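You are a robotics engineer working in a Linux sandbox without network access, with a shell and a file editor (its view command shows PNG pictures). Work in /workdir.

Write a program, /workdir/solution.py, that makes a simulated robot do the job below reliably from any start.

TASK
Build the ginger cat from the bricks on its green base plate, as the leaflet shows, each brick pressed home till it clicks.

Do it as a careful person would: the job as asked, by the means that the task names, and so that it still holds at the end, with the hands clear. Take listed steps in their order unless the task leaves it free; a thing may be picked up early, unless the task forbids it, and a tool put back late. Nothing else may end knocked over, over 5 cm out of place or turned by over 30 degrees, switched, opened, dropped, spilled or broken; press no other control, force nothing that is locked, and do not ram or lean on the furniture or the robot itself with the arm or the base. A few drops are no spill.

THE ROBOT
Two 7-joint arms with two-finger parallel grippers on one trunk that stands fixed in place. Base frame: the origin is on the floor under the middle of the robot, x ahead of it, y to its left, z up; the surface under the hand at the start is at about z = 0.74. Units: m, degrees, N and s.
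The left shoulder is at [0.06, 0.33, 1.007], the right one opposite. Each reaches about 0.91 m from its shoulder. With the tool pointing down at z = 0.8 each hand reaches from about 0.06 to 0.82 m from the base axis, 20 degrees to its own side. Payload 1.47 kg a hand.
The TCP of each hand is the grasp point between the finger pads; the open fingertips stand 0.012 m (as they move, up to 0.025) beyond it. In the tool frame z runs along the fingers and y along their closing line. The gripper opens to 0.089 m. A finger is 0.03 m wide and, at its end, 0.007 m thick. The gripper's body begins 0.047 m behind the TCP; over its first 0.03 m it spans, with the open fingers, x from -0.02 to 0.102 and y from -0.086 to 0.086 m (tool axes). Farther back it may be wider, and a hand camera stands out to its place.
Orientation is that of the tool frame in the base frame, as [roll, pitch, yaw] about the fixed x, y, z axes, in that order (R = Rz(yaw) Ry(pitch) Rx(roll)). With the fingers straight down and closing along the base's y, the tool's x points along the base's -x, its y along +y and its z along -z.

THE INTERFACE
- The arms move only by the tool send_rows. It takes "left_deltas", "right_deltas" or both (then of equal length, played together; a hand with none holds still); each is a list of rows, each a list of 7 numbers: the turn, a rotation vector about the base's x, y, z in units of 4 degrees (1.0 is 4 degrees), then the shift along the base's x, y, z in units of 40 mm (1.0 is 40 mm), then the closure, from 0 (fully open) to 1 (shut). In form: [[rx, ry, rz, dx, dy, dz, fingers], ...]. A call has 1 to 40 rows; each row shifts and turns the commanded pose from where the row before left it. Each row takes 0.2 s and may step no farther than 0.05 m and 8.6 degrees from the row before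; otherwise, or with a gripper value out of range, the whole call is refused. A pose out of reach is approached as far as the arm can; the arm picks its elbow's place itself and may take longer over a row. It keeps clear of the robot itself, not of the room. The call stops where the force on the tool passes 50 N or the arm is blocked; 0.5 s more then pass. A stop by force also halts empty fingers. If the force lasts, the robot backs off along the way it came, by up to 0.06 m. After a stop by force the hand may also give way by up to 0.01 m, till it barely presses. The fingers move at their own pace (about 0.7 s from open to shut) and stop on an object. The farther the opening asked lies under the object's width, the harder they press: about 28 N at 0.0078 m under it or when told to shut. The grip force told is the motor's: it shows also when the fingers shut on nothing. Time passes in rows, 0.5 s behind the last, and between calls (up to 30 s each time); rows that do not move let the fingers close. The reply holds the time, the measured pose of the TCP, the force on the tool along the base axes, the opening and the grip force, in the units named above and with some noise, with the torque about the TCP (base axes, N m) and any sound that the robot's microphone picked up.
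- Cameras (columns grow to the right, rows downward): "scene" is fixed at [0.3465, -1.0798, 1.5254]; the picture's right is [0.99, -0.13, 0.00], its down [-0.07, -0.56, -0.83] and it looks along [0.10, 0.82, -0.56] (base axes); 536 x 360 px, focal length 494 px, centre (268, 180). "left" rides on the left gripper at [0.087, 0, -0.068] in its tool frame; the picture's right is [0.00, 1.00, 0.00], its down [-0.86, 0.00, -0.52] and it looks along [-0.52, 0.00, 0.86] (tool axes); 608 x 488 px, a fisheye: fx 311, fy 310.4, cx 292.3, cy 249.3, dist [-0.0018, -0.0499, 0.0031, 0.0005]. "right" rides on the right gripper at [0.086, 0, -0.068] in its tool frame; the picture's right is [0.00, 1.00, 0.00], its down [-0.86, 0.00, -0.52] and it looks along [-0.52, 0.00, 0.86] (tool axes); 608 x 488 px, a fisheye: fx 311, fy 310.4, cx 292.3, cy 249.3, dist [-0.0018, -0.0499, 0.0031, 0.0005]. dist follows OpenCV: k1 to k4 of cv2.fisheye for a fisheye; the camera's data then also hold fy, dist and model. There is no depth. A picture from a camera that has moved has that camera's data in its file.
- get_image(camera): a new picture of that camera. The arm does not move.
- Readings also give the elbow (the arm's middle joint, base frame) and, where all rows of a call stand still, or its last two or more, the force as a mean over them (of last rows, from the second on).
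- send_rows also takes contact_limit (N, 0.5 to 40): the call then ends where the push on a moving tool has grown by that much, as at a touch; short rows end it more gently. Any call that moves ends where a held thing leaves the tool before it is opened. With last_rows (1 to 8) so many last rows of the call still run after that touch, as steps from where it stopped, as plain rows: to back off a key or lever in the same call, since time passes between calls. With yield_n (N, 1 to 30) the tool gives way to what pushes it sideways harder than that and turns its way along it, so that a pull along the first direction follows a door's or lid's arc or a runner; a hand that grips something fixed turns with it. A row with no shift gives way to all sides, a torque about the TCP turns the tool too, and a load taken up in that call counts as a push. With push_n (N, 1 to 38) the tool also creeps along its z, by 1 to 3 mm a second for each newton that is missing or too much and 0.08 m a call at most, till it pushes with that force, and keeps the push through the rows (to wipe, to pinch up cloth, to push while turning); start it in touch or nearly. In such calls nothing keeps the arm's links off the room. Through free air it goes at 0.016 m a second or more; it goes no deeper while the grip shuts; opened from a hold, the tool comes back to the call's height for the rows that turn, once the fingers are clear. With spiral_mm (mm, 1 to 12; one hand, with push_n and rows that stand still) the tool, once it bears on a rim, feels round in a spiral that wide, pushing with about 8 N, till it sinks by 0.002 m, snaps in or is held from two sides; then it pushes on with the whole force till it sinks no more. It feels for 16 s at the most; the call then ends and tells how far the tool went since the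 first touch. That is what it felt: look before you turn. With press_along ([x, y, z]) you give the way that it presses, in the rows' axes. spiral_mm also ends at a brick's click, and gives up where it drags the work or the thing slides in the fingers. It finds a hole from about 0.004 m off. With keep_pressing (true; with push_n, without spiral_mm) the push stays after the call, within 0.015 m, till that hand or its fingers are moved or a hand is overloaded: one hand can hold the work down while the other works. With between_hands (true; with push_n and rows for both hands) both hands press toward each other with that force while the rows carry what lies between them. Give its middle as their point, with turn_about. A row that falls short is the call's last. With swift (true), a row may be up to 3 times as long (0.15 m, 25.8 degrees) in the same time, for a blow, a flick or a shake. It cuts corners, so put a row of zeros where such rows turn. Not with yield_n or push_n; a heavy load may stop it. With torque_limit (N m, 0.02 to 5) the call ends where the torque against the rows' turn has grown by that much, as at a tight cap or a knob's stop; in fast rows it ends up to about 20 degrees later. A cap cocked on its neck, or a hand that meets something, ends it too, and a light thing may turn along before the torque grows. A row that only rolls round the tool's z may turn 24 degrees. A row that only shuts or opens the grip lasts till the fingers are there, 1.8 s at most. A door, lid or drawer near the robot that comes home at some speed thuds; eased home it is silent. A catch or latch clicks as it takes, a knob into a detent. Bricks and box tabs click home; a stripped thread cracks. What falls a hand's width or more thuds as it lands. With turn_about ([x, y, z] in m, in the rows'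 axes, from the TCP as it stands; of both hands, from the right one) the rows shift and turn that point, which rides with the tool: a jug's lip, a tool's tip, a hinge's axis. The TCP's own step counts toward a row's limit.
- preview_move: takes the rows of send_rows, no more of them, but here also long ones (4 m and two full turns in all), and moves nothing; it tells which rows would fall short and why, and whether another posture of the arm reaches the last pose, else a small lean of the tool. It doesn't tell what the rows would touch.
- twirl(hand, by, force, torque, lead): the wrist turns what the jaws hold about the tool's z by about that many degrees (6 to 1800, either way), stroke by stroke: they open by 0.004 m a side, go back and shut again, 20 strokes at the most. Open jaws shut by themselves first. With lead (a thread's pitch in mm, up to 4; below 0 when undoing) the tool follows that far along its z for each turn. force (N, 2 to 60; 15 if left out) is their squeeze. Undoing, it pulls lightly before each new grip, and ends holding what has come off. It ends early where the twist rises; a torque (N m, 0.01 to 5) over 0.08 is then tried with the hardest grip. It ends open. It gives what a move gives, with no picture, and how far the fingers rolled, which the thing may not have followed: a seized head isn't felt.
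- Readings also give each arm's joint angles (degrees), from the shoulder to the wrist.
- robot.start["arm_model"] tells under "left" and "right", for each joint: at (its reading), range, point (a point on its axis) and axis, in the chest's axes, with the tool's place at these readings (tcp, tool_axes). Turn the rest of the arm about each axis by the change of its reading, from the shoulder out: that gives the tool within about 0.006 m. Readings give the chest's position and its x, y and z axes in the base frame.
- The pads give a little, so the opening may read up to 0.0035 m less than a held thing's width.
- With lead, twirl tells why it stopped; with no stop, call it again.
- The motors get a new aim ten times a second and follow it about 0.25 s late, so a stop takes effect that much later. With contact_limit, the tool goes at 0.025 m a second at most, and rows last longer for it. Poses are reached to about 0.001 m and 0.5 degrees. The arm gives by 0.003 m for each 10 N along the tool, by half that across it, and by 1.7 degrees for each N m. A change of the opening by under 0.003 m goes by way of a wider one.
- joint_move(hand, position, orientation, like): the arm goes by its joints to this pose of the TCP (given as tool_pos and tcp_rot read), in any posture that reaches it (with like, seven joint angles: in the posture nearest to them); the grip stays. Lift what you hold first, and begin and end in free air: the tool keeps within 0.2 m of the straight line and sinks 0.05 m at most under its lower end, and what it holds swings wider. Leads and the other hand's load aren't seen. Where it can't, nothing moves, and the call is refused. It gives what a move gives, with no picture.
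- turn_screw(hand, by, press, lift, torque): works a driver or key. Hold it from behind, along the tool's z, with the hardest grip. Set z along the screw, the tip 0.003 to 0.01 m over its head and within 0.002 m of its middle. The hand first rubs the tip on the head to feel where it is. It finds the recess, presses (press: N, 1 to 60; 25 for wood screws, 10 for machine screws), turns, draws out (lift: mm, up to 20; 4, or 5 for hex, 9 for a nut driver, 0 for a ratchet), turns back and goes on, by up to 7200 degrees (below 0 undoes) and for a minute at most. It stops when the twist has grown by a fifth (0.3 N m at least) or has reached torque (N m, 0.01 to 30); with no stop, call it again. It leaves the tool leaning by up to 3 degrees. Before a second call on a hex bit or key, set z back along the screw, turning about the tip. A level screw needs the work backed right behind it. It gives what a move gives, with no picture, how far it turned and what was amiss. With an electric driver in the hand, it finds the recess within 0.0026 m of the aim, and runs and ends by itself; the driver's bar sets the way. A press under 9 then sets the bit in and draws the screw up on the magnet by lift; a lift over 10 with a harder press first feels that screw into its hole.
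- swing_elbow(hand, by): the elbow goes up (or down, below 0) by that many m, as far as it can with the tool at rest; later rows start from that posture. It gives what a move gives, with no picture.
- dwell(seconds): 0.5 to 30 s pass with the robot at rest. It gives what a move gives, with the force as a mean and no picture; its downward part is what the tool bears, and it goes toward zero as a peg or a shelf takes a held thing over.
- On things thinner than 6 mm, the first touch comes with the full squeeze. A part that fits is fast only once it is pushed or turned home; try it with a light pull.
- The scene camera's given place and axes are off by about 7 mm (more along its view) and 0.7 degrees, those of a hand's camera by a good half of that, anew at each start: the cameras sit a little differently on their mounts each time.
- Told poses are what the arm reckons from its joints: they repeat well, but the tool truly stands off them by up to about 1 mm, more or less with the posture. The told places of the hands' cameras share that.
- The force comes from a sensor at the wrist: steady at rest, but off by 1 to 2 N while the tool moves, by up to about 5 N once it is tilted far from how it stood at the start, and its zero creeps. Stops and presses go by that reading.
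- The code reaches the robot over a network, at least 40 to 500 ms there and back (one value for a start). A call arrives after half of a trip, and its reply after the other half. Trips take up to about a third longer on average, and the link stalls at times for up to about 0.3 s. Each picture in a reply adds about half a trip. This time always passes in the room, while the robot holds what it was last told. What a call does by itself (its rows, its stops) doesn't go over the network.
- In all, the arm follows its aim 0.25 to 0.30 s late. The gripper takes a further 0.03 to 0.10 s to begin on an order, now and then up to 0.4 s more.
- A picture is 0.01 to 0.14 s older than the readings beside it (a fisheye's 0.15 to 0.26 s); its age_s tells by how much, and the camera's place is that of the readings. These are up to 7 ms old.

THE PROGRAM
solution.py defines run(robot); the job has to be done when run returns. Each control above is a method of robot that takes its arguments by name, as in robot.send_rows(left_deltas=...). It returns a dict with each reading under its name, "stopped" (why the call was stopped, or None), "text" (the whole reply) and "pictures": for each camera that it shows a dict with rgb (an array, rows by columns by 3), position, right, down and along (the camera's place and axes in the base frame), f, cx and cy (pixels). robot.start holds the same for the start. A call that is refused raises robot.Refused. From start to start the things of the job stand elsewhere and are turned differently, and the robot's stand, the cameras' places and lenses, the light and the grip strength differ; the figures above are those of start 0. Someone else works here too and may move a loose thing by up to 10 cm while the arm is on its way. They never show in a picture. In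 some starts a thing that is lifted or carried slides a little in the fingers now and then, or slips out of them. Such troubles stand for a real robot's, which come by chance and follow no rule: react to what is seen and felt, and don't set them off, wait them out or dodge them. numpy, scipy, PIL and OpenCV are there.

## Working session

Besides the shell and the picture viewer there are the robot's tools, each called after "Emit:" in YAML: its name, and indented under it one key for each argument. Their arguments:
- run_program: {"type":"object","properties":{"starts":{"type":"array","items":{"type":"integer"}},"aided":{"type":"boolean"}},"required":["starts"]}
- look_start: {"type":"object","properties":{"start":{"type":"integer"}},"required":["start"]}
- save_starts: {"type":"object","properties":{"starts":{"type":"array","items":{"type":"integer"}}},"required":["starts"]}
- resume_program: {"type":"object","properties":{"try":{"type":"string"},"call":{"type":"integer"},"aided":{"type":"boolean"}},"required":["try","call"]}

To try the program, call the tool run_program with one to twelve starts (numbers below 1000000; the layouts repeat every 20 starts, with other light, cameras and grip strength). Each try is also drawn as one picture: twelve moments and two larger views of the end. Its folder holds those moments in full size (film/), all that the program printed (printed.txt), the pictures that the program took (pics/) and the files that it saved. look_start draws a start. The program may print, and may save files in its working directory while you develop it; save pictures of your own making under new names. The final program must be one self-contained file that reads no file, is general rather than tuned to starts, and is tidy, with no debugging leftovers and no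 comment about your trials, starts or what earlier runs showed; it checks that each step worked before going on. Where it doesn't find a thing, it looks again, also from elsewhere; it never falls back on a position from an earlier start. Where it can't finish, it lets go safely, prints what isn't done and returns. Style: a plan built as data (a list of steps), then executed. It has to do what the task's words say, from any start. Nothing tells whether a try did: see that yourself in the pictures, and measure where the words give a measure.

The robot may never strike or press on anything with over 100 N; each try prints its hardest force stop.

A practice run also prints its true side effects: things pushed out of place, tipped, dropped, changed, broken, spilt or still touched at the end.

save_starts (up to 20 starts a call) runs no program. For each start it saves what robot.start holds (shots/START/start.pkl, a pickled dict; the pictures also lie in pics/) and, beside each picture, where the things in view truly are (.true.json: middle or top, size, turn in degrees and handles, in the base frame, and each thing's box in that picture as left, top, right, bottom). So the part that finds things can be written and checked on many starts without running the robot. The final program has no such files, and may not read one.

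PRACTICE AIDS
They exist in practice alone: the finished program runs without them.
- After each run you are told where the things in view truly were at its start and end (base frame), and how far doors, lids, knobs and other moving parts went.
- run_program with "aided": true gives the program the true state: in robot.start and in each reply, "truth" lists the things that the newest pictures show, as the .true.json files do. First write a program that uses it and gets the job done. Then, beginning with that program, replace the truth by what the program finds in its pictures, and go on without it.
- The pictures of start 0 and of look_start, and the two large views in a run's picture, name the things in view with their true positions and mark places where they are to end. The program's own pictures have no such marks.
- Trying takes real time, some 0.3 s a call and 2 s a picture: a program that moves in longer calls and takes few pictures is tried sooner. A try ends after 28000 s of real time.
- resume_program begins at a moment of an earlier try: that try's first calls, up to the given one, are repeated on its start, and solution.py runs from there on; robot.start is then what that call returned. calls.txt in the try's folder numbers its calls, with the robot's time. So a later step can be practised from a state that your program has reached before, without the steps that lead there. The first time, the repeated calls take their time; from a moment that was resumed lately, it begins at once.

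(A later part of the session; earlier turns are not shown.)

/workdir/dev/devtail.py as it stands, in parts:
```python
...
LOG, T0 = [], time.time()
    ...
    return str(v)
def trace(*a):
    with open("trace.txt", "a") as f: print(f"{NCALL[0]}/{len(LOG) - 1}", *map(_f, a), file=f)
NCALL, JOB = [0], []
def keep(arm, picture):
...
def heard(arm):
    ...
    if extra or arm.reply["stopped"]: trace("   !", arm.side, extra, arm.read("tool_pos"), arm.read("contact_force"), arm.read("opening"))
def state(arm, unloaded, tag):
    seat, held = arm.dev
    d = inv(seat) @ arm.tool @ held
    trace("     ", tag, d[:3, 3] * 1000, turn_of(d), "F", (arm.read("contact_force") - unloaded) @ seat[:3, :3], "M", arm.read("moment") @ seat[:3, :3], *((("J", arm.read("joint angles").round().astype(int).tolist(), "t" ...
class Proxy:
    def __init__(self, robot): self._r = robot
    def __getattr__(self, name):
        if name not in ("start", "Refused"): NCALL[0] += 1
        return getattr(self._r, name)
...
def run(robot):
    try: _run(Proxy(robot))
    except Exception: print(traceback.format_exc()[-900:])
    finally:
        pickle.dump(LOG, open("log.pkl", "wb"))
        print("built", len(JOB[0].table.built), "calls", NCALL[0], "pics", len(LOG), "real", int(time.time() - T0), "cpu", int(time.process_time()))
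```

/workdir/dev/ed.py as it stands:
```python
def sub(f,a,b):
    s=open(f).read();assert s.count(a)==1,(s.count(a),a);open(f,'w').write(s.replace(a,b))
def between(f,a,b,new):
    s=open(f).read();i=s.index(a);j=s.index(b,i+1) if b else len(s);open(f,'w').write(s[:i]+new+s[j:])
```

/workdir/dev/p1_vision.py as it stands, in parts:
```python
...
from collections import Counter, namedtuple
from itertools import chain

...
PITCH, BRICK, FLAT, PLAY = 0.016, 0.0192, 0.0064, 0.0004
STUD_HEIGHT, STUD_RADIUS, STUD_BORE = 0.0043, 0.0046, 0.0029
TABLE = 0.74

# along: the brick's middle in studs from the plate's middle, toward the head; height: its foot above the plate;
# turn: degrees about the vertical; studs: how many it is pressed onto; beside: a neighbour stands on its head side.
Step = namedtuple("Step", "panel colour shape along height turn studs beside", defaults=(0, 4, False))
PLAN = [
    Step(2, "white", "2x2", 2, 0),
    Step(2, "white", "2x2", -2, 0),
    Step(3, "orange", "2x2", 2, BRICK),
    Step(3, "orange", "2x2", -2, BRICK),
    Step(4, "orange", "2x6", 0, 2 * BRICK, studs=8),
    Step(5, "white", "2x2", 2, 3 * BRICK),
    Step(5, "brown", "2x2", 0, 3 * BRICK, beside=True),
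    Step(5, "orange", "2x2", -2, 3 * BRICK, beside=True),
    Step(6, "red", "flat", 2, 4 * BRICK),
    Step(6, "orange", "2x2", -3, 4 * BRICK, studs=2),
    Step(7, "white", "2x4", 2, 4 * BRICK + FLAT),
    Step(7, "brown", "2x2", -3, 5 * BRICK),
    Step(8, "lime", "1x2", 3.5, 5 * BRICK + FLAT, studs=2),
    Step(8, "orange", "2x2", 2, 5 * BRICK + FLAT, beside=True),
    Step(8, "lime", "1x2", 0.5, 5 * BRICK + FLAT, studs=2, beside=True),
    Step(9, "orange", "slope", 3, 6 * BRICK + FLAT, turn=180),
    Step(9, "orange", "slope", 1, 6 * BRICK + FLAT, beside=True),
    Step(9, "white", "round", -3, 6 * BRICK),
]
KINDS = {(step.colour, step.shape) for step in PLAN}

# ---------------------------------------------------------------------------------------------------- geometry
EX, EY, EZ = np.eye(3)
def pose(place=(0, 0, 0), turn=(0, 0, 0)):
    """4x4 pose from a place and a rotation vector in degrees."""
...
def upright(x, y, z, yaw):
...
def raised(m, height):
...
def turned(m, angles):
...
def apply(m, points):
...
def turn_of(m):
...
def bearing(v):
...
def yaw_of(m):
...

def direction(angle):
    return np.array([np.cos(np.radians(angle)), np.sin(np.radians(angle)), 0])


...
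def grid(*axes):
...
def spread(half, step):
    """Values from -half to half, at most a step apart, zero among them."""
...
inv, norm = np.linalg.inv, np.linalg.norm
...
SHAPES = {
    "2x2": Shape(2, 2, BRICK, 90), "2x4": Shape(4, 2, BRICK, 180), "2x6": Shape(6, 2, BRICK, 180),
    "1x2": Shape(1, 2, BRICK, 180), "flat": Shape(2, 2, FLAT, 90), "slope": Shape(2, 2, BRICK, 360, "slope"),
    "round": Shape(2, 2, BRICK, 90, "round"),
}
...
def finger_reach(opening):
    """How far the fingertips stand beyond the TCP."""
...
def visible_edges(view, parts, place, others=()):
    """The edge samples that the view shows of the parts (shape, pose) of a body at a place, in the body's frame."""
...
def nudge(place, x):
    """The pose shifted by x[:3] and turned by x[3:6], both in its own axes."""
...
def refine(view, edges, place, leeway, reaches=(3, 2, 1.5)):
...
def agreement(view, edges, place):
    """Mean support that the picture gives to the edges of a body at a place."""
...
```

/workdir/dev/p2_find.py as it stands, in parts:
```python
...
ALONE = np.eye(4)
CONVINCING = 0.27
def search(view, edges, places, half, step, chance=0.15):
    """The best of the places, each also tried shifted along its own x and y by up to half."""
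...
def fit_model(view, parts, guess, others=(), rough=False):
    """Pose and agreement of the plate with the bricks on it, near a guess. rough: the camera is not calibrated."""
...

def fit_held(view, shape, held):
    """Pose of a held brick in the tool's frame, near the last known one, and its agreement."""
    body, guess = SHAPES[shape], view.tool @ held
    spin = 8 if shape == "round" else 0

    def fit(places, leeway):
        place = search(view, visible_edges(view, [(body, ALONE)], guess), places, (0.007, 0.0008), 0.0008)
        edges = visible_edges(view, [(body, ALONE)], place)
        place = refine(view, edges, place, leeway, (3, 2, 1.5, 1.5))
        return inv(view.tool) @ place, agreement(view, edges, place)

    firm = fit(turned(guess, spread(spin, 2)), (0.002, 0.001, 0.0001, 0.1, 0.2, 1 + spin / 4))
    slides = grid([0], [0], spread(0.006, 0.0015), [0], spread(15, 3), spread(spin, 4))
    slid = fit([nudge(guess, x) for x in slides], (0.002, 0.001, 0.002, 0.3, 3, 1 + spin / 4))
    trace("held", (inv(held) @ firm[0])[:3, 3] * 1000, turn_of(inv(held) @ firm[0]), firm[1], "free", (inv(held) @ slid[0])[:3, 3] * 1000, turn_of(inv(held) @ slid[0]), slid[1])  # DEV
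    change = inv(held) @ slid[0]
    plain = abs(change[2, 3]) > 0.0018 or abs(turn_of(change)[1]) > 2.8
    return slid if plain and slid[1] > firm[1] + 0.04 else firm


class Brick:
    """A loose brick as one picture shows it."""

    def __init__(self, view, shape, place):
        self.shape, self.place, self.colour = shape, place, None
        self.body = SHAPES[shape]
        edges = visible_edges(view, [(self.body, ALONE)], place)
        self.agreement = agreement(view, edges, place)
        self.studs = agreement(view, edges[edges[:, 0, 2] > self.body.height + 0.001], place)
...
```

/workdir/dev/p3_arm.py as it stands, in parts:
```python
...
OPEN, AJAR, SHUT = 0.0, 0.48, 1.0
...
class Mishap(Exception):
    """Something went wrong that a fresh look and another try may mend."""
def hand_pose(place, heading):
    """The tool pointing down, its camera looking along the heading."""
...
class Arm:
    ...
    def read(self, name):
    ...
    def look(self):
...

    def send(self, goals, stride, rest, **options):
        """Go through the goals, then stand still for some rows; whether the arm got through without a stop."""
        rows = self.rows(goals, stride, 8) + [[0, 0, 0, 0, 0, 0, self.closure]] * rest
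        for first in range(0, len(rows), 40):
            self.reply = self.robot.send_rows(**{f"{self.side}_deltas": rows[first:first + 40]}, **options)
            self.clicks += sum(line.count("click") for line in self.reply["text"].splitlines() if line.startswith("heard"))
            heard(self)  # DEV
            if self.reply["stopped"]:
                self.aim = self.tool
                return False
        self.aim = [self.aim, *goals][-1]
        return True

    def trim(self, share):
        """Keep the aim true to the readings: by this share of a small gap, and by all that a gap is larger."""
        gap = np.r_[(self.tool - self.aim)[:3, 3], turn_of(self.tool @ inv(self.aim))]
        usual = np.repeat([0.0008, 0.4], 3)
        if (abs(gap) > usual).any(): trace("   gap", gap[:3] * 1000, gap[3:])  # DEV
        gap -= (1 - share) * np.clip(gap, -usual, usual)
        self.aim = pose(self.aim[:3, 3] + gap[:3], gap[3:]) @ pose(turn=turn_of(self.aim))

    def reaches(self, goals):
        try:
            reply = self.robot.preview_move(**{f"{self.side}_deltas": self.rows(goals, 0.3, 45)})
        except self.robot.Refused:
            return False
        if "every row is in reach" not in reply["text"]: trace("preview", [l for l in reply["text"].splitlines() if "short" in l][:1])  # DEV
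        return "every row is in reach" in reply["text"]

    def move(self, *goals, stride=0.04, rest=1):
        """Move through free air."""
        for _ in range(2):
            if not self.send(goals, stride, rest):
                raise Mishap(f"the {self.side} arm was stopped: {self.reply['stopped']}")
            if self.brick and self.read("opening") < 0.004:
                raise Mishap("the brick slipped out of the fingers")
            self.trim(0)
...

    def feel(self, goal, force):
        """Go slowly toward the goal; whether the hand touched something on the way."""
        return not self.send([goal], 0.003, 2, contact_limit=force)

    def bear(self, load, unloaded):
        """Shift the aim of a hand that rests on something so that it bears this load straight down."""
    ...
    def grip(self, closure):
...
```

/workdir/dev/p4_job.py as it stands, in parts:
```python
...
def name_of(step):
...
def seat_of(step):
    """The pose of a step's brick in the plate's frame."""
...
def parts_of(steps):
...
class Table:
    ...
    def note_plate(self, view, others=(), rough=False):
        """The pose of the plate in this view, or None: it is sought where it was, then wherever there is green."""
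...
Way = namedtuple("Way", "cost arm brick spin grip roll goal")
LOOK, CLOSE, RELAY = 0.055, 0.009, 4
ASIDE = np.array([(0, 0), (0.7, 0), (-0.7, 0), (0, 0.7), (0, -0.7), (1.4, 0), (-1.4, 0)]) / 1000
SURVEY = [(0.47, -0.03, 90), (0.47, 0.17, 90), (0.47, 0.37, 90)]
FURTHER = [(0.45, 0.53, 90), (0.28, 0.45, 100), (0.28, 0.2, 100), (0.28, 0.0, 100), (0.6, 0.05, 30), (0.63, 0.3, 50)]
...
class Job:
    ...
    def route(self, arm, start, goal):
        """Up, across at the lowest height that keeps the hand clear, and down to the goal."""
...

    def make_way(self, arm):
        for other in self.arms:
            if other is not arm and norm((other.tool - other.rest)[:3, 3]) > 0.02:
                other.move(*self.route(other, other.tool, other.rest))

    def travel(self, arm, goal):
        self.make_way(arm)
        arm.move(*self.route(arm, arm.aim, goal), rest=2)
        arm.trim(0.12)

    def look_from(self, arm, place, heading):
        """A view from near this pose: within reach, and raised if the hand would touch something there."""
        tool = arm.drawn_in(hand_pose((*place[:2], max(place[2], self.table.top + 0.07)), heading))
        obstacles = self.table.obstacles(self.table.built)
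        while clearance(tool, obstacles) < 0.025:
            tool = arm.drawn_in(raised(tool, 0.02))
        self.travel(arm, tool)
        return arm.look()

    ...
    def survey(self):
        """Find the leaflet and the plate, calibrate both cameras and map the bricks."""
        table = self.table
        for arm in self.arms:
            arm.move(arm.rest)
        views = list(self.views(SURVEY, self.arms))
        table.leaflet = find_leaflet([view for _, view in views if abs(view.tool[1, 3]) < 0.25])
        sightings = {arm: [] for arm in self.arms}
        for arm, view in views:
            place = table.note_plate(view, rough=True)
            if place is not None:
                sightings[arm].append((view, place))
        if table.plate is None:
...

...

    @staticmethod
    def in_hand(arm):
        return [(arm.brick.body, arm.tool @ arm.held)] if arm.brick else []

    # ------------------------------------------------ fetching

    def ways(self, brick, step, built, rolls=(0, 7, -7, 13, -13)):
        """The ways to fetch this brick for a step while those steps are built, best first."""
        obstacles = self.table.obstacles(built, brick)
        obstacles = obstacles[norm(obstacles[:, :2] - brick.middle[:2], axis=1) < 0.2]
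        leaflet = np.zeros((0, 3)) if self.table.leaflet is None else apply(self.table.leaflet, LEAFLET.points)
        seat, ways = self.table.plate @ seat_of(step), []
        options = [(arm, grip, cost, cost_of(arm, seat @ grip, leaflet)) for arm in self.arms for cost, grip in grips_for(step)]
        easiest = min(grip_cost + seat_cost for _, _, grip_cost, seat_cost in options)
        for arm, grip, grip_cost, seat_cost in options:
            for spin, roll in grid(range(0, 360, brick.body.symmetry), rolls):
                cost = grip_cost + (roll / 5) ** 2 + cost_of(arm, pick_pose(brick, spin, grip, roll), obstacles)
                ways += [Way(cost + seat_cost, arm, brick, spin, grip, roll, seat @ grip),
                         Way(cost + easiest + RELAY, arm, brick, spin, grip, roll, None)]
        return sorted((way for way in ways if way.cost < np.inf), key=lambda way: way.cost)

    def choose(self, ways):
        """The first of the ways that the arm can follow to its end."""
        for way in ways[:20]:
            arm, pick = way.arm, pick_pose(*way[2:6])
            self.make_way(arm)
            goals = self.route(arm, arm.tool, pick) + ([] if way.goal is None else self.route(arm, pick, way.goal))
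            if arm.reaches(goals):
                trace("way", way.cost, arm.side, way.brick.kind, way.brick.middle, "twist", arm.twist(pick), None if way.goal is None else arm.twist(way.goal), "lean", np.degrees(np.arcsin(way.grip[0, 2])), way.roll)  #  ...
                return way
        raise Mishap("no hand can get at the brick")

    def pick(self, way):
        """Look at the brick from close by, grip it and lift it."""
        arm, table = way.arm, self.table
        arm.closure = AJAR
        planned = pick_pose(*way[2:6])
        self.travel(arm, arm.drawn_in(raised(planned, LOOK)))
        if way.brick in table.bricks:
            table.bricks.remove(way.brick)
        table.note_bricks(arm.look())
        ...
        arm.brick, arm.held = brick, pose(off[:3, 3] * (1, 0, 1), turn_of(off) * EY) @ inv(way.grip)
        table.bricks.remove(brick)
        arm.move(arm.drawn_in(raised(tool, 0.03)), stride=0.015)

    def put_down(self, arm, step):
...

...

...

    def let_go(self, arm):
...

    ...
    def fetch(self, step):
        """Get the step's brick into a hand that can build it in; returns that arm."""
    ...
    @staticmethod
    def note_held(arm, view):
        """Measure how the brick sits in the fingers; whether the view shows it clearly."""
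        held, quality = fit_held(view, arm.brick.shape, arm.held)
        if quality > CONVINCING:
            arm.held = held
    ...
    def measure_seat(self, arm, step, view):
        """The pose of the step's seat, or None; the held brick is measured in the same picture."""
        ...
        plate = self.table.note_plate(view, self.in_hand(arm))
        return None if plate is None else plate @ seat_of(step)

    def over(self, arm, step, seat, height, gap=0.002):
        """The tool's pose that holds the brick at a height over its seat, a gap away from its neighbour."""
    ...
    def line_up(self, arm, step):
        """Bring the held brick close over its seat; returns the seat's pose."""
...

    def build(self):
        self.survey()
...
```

```bash
cd /workdir && cat > /tmp/e.py <<'E'
exec(open('/workdir/dev/ed.py').read())
P2,P3,P4='/workdir/dev/p2_find.py','/workdir/dev/p3_arm.py','/workdir/dev/p4_job.py'
between(P2,'def fit_held','class Brick','''def fit_held(view, shape, held, lifted):
    """Pose of a held brick in the tool's frame, near the last known one, and its agreement.

    One picture tells distance poorly, so height and tilt are changed only once the brick has plainly slid.
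    """
    body, guess = SHAPES[shape], view.tool @ held
    spin = 8 if shape == "round" else 0

    def fit(places, leeway):
        place = search(view, visible_edges(view, [(body, ALONE)], guess), places, (0.007, 0.0008), 0.0008)
        edges = visible_edges(view, [(body, ALONE)], place)
        place = refine(view, edges, place, leeway, (3, 2, 1.5, 1.5))
        return inv(guess) @ place, agreement(view, edges, place)

    change, quality = fit(turned(guess, spread(spin, 2)), (0.002, 0.001, 0.0001, 0.1, 0.2, 1 + spin / 4))
    trace("held", change[:3, 3] * 1000, turn_of(change), quality)  # DEV
    if lifted:
        slides = grid([0], [0], spread(0.006, 0.0015), [0], spread(15, 3), spread(spin, 4))
        slide, better = fit([nudge(guess, x) for x in slides], (0.002, 0.001, 0.002, 0.3, 3, 1 + spin / 4))
        trace("   free", slide[:3, 3] * 1000, turn_of(slide), better)  # DEV
        if better > quality + (0.03 if abs(change[0, 3]) > 0.0012 or abs(turn_of(slide)[1]) > 2.8 else 0.12):
            change, quality = slide, better
            trace("   SLID")  # DEV
    return held @ change, quality


''')
between(P3,'    def send(self','    def trim','''    def send(self, goals, stride, rest, **options):
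        """Go through the goals, then stand still for some rows; whether the arm got through without a stop."""
        rows = self.rows(goals, stride, 8) + [[0, 0, 0, 0, 0, 0, self.closure]] * rest
        for first in range(0, len(rows), 40):
            self.reply = self.robot.send_rows(**{f"{self.side}_deltas": rows[first:first + 40]}, **options)
            self.clicks += sum(line.count("click") for line in self.reply["text"].splitlines() if line.startswith("heard"))
            heard(self)  # DEV
            if self.reply["stopped"]:
                self.aim = self.tool
                return False
        self.aim = [self.aim, *goals][-1]
        return True

    @property
    def crooked(self):
        """Whether the elbow has wandered far from its place above the arm."""
        return abs(self.read("joint angles")[2]) > 30

    def raise_elbow(self):
        trace("elbow", self.side, self.read("joint angles").round(), self.read("tool_pos"))  # DEV
        with suppress(self.robot.Refused):
            self.reply = self.robot.swing_elbow(hand=self.side, by=0.2)
            heard(self); trace("   ->", self.read("joint angles").round(), (self.tool - self.aim)[:3, 3] * 1000, self.reply["clock"])  # DEV
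            self.send([], 0, 2)

    def unwind(self):
        """At the place of rest, take the plain posture again."""
        angles = Rotation.from_matrix(self.rest[:3, :3]).as_euler("xyz", degrees=True)
        trace("unwind", self.side, self.read("joint angles").round())  # DEV
        with suppress(self.robot.Refused):
            self.reply = self.robot.joint_move(hand=self.side, position=self.rest[:3, 3].tolist(),
                                               orientation=angles.tolist(), like=[-29, -35, 0, 140, 0, 75, -120])
            self.aim = self.tool
            heard(self); trace("   ->", self.read("joint angles").round())  # DEV

''')
sub(P3,'''    def feel(self''','''    def edge_down(self, goal, depth):
        """Go down a little, and sideways by as many whole millimetres as the tool is read to be off the goal."""
        error = (goal - self.tool)[:2, 3]
        self.send([pose((*np.round(0.95 * error, 3), -depth)) @ self.aim], 0.002, 2)

    def feel(self''')
sub('/workdir/dev/p1_vision.py','from itertools','from contextlib import suppress\nfrom itertools')
sub(P4,'''ASIDE = np.array([(0, 0), (0.7, 0), (-0.7, 0), (0, 0.7), (0, -0.7), (1.4, 0), (-1.4, 0)]) / 1000
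''','')
sub(P4,'''LOOK, CLOSE, RELAY = 0.055, 0.009, 4''','''# What bearing down did: how far the hand sank under load, whether it clicked, and where the load bore (base frame).
Push = namedtuple("Push", "sink clicked contact")
LOOK, CLOSE, RELAY = 0.055, 0.0095, 4''')
between(P4,'    def make_way','    def look_from','''    def park(self, arm):
        if norm((arm.tool - arm.rest)[:3, 3]) > 0.02:
            arm.move(*self.route(arm, arm.tool, arm.rest))
        if arm.crooked:
            arm.unwind()

    def make_way(self, arm):
        for other in self.arms:
            if other is not arm:
                self.park(other)

    def travel(self, arm, goal):
        self.make_way(arm)
        arm.move(*self.route(arm, arm.aim, goal), rest=2)
        if arm.crooked:
            arm.raise_elbow()
        arm.trim(0.12)

''')
sub(P4,'''            arm.move(arm.rest)
''','''            arm.move(arm.rest)
            arm.unwind()
''')
sub(P4,'''            self.make_way(arm)
            goals =''','''            self.make_way(None if arm.crooked else arm)
            goals =''')
sub(P4,'''        table.bricks.remove(brick)
        arm.move(''','''        table.bricks.remove(brick)
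        self.note_held(arm, arm.look(), lifted=False)
        arm.move(''')
sub(P4,'''def note_held(arm, view):''','''def note_held(arm, view, lifted=True):''')
sub(P4,'''arm.brick.shape, arm.held)
        if quality''','''arm.brick.shape, arm.held, lifted)
        if quality''')
sub(P4,'''        return None if plate is None else plate @ seat_of(step)''','''        return None if plate is None else level(plate @ seat_of(step))''')
sub('/workdir/dev/p1_vision.py','def direction(','''def level(m):
    return upright(*m[:3, 3], yaw_of(m))


def direction(''')
between(P4,'''    @staticmethod
    def lean''','    def build(self)','''    @staticmethod
    def bear_down(arm, most, depth):
        """From close above, go down by a depth and press ever harder till it sinks and clicks; then ease off."""
        unloaded, untwisted, top = arm.read("contact_force"), arm.read("moment"), arm.tool[2, 3]
        arm.send([raised(arm.aim, -depth)], 0.0012, 2)
        state(arm, unloaded, untwisted, "touch")  # DEV
        loaded, clicked = [], False
        for load in (3, *np.linspace(7, most, 4), most):
            if (arm.read("contact_force") - unloaded)[2] > 1.5:
                loaded.append(arm.tool[2, 3])
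            clicks = arm.clicks
            arm.bear(load, unloaded)
            state(arm, unloaded, untwisted, load)  # DEV
            clicked = arm.clicks > clicks and top - arm.tool[2, 3] > depth + 0.001
            if clicked:
                break
        force, moment = arm.read("contact_force") - unloaded, arm.read("moment") - untwisted
        contact = arm.tool[:3, 3] + (np.cross(EZ, moment) - 0.028 * force) / max(force[2], 5)
        sink = (loaded + [arm.tool[2, 3]])[0] - arm.tool[2, 3]
        arm.bear(1, unloaded)
        state(arm, unloaded, untwisted, "eased")  # DEV
        return Push(sink, clicked, contact)

    def press(self, arm, step, seat):
        """Lower the held brick onto its studs, along its neighbour's side if it has one, and press."""
        goal = self.over(arm, step, seat, 0.0083, -0.0002)
        arm.move(goal, stride=0.002, rest=2)
        arm.dev = seat, arm.held; state(arm, 0, 0, "hover")  # DEV
        for _ in range(2):
            arm.edge_down(goal, 0.001)
            state(arm, 0, 0, "edge")  # DEV
        if norm((arm.tool - goal)[:2, 3]) > 0.0015 or norm(turn_of(inv(goal) @ arm.tool)) > 1.2:
            raise Mishap("the arm does not reach the seat")
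        return self.bear_down(arm, 2.5 * max(step.studs, 4) + 10, 0.003)

    def sticks(self, arm, view, lift):
        """Whether the plate has come up with the held brick."""
        lying, lifted = (fit_model(view, parts_of(self.table.built), raised(self.table.plate, z), self.in_hand(arm))
                         for z in (0, lift))
        trace("sticks?", lying[1], lying[0][2, 3] * 1000, lifted[1], lifted[0][2, 3] * 1000, arm.read("contact_force"))  # DEV
        return lifted[1] > max(lying[1] - 0.02, CONVINCING) and lifted[0][2, 3] > TABLE + 0.002

    def set_on(self, arm, step):
        """Get the held brick onto its studs; whether it clicked.

        A brick that misses rests on the studs with the wall that is too far in, so the next aim is toward that wall.
        """
        seat, aside = self.line_up(arm, step), np.zeros(3)
        for _ in range(7):
            push = self.press(arm, step, seat @ pose(aside))
            trace("push", push.sink * 1000, push.clicked, apply(inv(arm.tool @ arm.held), push.contact)[:2] * 1000, "aside", aside[:2] * 1000)  # DEV
            if push.clicked or push.sink > 0.0015:
                return push.clicked
            contact = apply(inv(arm.tool @ arm.held), push.contact) * (1, 1, 0) - step.hold * PITCH * EX
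            aside += 0.0006 * contact / max(norm(contact), 0.005)
            rested = arm.aim
            arm.move(raised(rested, 0.006), stride=0.002, rest=2)
            view = arm.look()
            if self.sticks(arm, view, 0.0055):
                arm.send([rested], 0.002, 1)
                return False
            before, seat = seat, self.measure_seat(arm, step, view)
            if seat is None or norm((seat - before)[:3, 3]) > 0.004:
                seat = self.line_up(arm, step)
        raise Mishap("the brick did not go onto its studs")

    def thumb(self, arm, step):
        """Press on top of a brick that is on its studs with the tips of the shut fingers; whether it clicked."""
        body, heading, clicked = SHAPES[step.shape], bearing(arm.tool[:3, 1]) - 90, False
        for along in (-2, 2) if step.studs > 4 else (step.hold,):
            seat = self.table.plate @ seat_of(step)
            spot = apply(seat, (along * PITCH, 0, body.height + STUD_HEIGHT + finger_reach(0)))
            tool = hand_pose(spot, heading)
            if step.beside:
                tool = pose(-(0.016 - body.half[0] + along * PITCH) * self.table.plate[:3, 0]) @ tool
            arm.move(raised(tool, 0.012), stride=0.01)
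            arm.grip(SHUT)
            arm.move(raised(tool, 0.006), stride=0.003, rest=2)
            arm.dev = seat, inv(tool) @ seat; trace("thumb")  # DEV
            clicked |= self.bear_down(arm, 24, 0.003).clicked
            arm.move(raised(tool, 0.012), stride=0.005)
        arm.grip(AJAR)
        return clicked

    def add(self, step):
        """Fetch the step's brick and press it home."""
        arm = self.fetch(step)
        clicked = self.set_on(arm, step)
        d = inv(self.measure_seat(arm, step, arm.look())) @ arm.tool @ arm.held; trace("seated?", arm.side, "cam+x" if (inv(arm.held)[0, 0] > 0) else "cam-x", d[:3, 3] * 1000, turn_of(d), clicked)  # DEV
        self.table.built.append(step)
        self.let_go(arm)
        self.table.note_plate(arm.look())
        if not (clicked or self.thumb(arm, step)):
            print(f"{name_of(step)}: no click was heard")

''')
P1='/workdir/dev/p1_vision.py'
between(P1,'# along:','KINDS','''# along: the brick's middle in studs from the plate's middle, toward the head; height: its foot above the plate;
# turn: degrees about the vertical; studs: how many it is pressed onto; hold: their middle, in studs along the brick;
# beside: a neighbour stands on its head side.
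Step = namedtuple("Step", "panel colour shape along height turn studs hold beside", defaults=(0, 4, 0, False))
PLAN = [
    Step(2, "white", "2x2", 2, 0),
    Step(2, "white", "2x2", -2, 0),
    Step(3, "orange", "2x2", 2, BRICK),
    Step(3, "orange", "2x2", -2, BRICK),
    Step(4, "orange", "2x6", 0, 2 * BRICK, studs=8),
    Step(5, "white", "2x2", 2, 3 * BRICK),
    Step(5, "brown", "2x2", 0, 3 * BRICK, beside=True),
    Step(5, "orange", "2x2", -2, 3 * BRICK, beside=True),
    Step(6, "red", "flat", 2, 4 * BRICK),
    Step(6, "orange", "2x2", -3, 4 * BRICK, studs=2, hold=0.5),
    Step(7, "white", "2x4", 2, 4 * BRICK + FLAT),
    Step(7, "brown", "2x2", -3, 5 * BRICK),
    Step(8, "lime", "1x2", 3.5, 5 * BRICK + FLAT, studs=2),
    Step(8, "orange", "2x2", 2, 5 * BRICK + FLAT, beside=True),
    Step(8, "lime", "1x2", 0.5, 5 * BRICK + FLAT, studs=2, beside=True),
    Step(9, "orange", "slope", 3, 6 * BRICK + FLAT, turn=180),
    Step(9, "orange", "slope", 1, 6 * BRICK + FLAT, beside=True),
    Step(9, "white", "round", -3, 6 * BRICK),
]
''')
T='/workdir/dev/devtail.py'
between(T,'def state(','class Proxy','''def state(arm, unloaded, untwisted, tag):
    seat, held = arm.dev
    d = inv(seat) @ arm.tool @ held
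    f, m = arm.read("contact_force") - unloaded, arm.read("moment") - untwisted
    c = apply(inv(arm.tool @ held), arm.tool[:3, 3] + (np.cross(EZ, m) - 0.028 * f) / max(f[2], 2))[:2] * 1000
    extra = ("J", arm.read("joint angles").round().astype(int).tolist(), "t", arm.reply["clock"], int(time.time() - T0)) if tag == "hover" else () if tag == "edge" else ("F", f @ seat[:3, :3], "at", c.round().astype(int).tolist())
    trace("     .", tag, d[:3, 3] * 1000, turn_of(d), *extra)
STATES = {}
def snapshot():
    j = JOB[0]; t = j.table
    plain = lambda b: b and {k: v for k, v in vars(b).items() if k != "body"}
    STATES[NCALL[0]] = pickle.dumps(dict(table={**vars(t), "built": len(t.built), "bricks": [plain(b) for b in t.bricks]},
        arms=[{**{k: v for k, v in vars(a).items() if k not in ("robot", "reply")}, "brick": plain(a.brick)} for a in j.arms]))
''')
sub(T,'''def trace(*a):
''','''def trace(*a):
    if a[0] == "==": snapshot()
''')
sub(T,'''        pickle.dump(LOG,''','''        pickle.dump(STATES, open("states.pkl", "wb"))
        pickle.dump(LOG,''')
E
python /tmp/e.py
cat > dev/build.py <<'E'
"""build.py [final] | build.py resume RUN CALL | build.py extra.py"""
import sys,glob,pickle
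src="\n\n".join(open(f).read().rstrip("\n")+"\n" for f in sorted(glob.glob('/workdir/dev/p[0-9]_*.py')))
args=sys.argv[1:]
if 'final' in args: src="".join(l for l in src.splitlines(True) if not l.rstrip().endswith('# DEV'))
else:
    src+=open('/workdir/dev/devtail.py').read()
    if args[:1]==['resume']:
        S=pickle.load(open(f'/workdir/runs/{args[1]}/states.pkl','rb'))
        src+=f'''
def _survey(self):
    s = pickle.loads({S[int(args[2])]!r})
    def brick(d):
        if d is None: return None
        b = Brick.__new__(Brick); vars(b).update(d, body=SHAPES[d["shape"]]); return b
    vars(self.table).update(s["table"], built=PLAN[:s["table"]["built"]], bricks=[brick(d) for d in s["table"]["bricks"]])
    for a, d in zip(self.arms, s["arms"]): vars(a).update(d, brick=brick(d["brick"]))
    NCALL[0] = {int(args[2])}
Job.survey = _survey
'''
        args=args[3:]
    for f in args: src+=open(f).read()
compile(src,'solution.py','exec');open('/workdir/solution.py','w').write(src);print(len(src.splitlines()),'lines')
E
python dev/build.py; python -m pyflakes solution.py 2>/dev/null | head
```

```text
1427 lines
```

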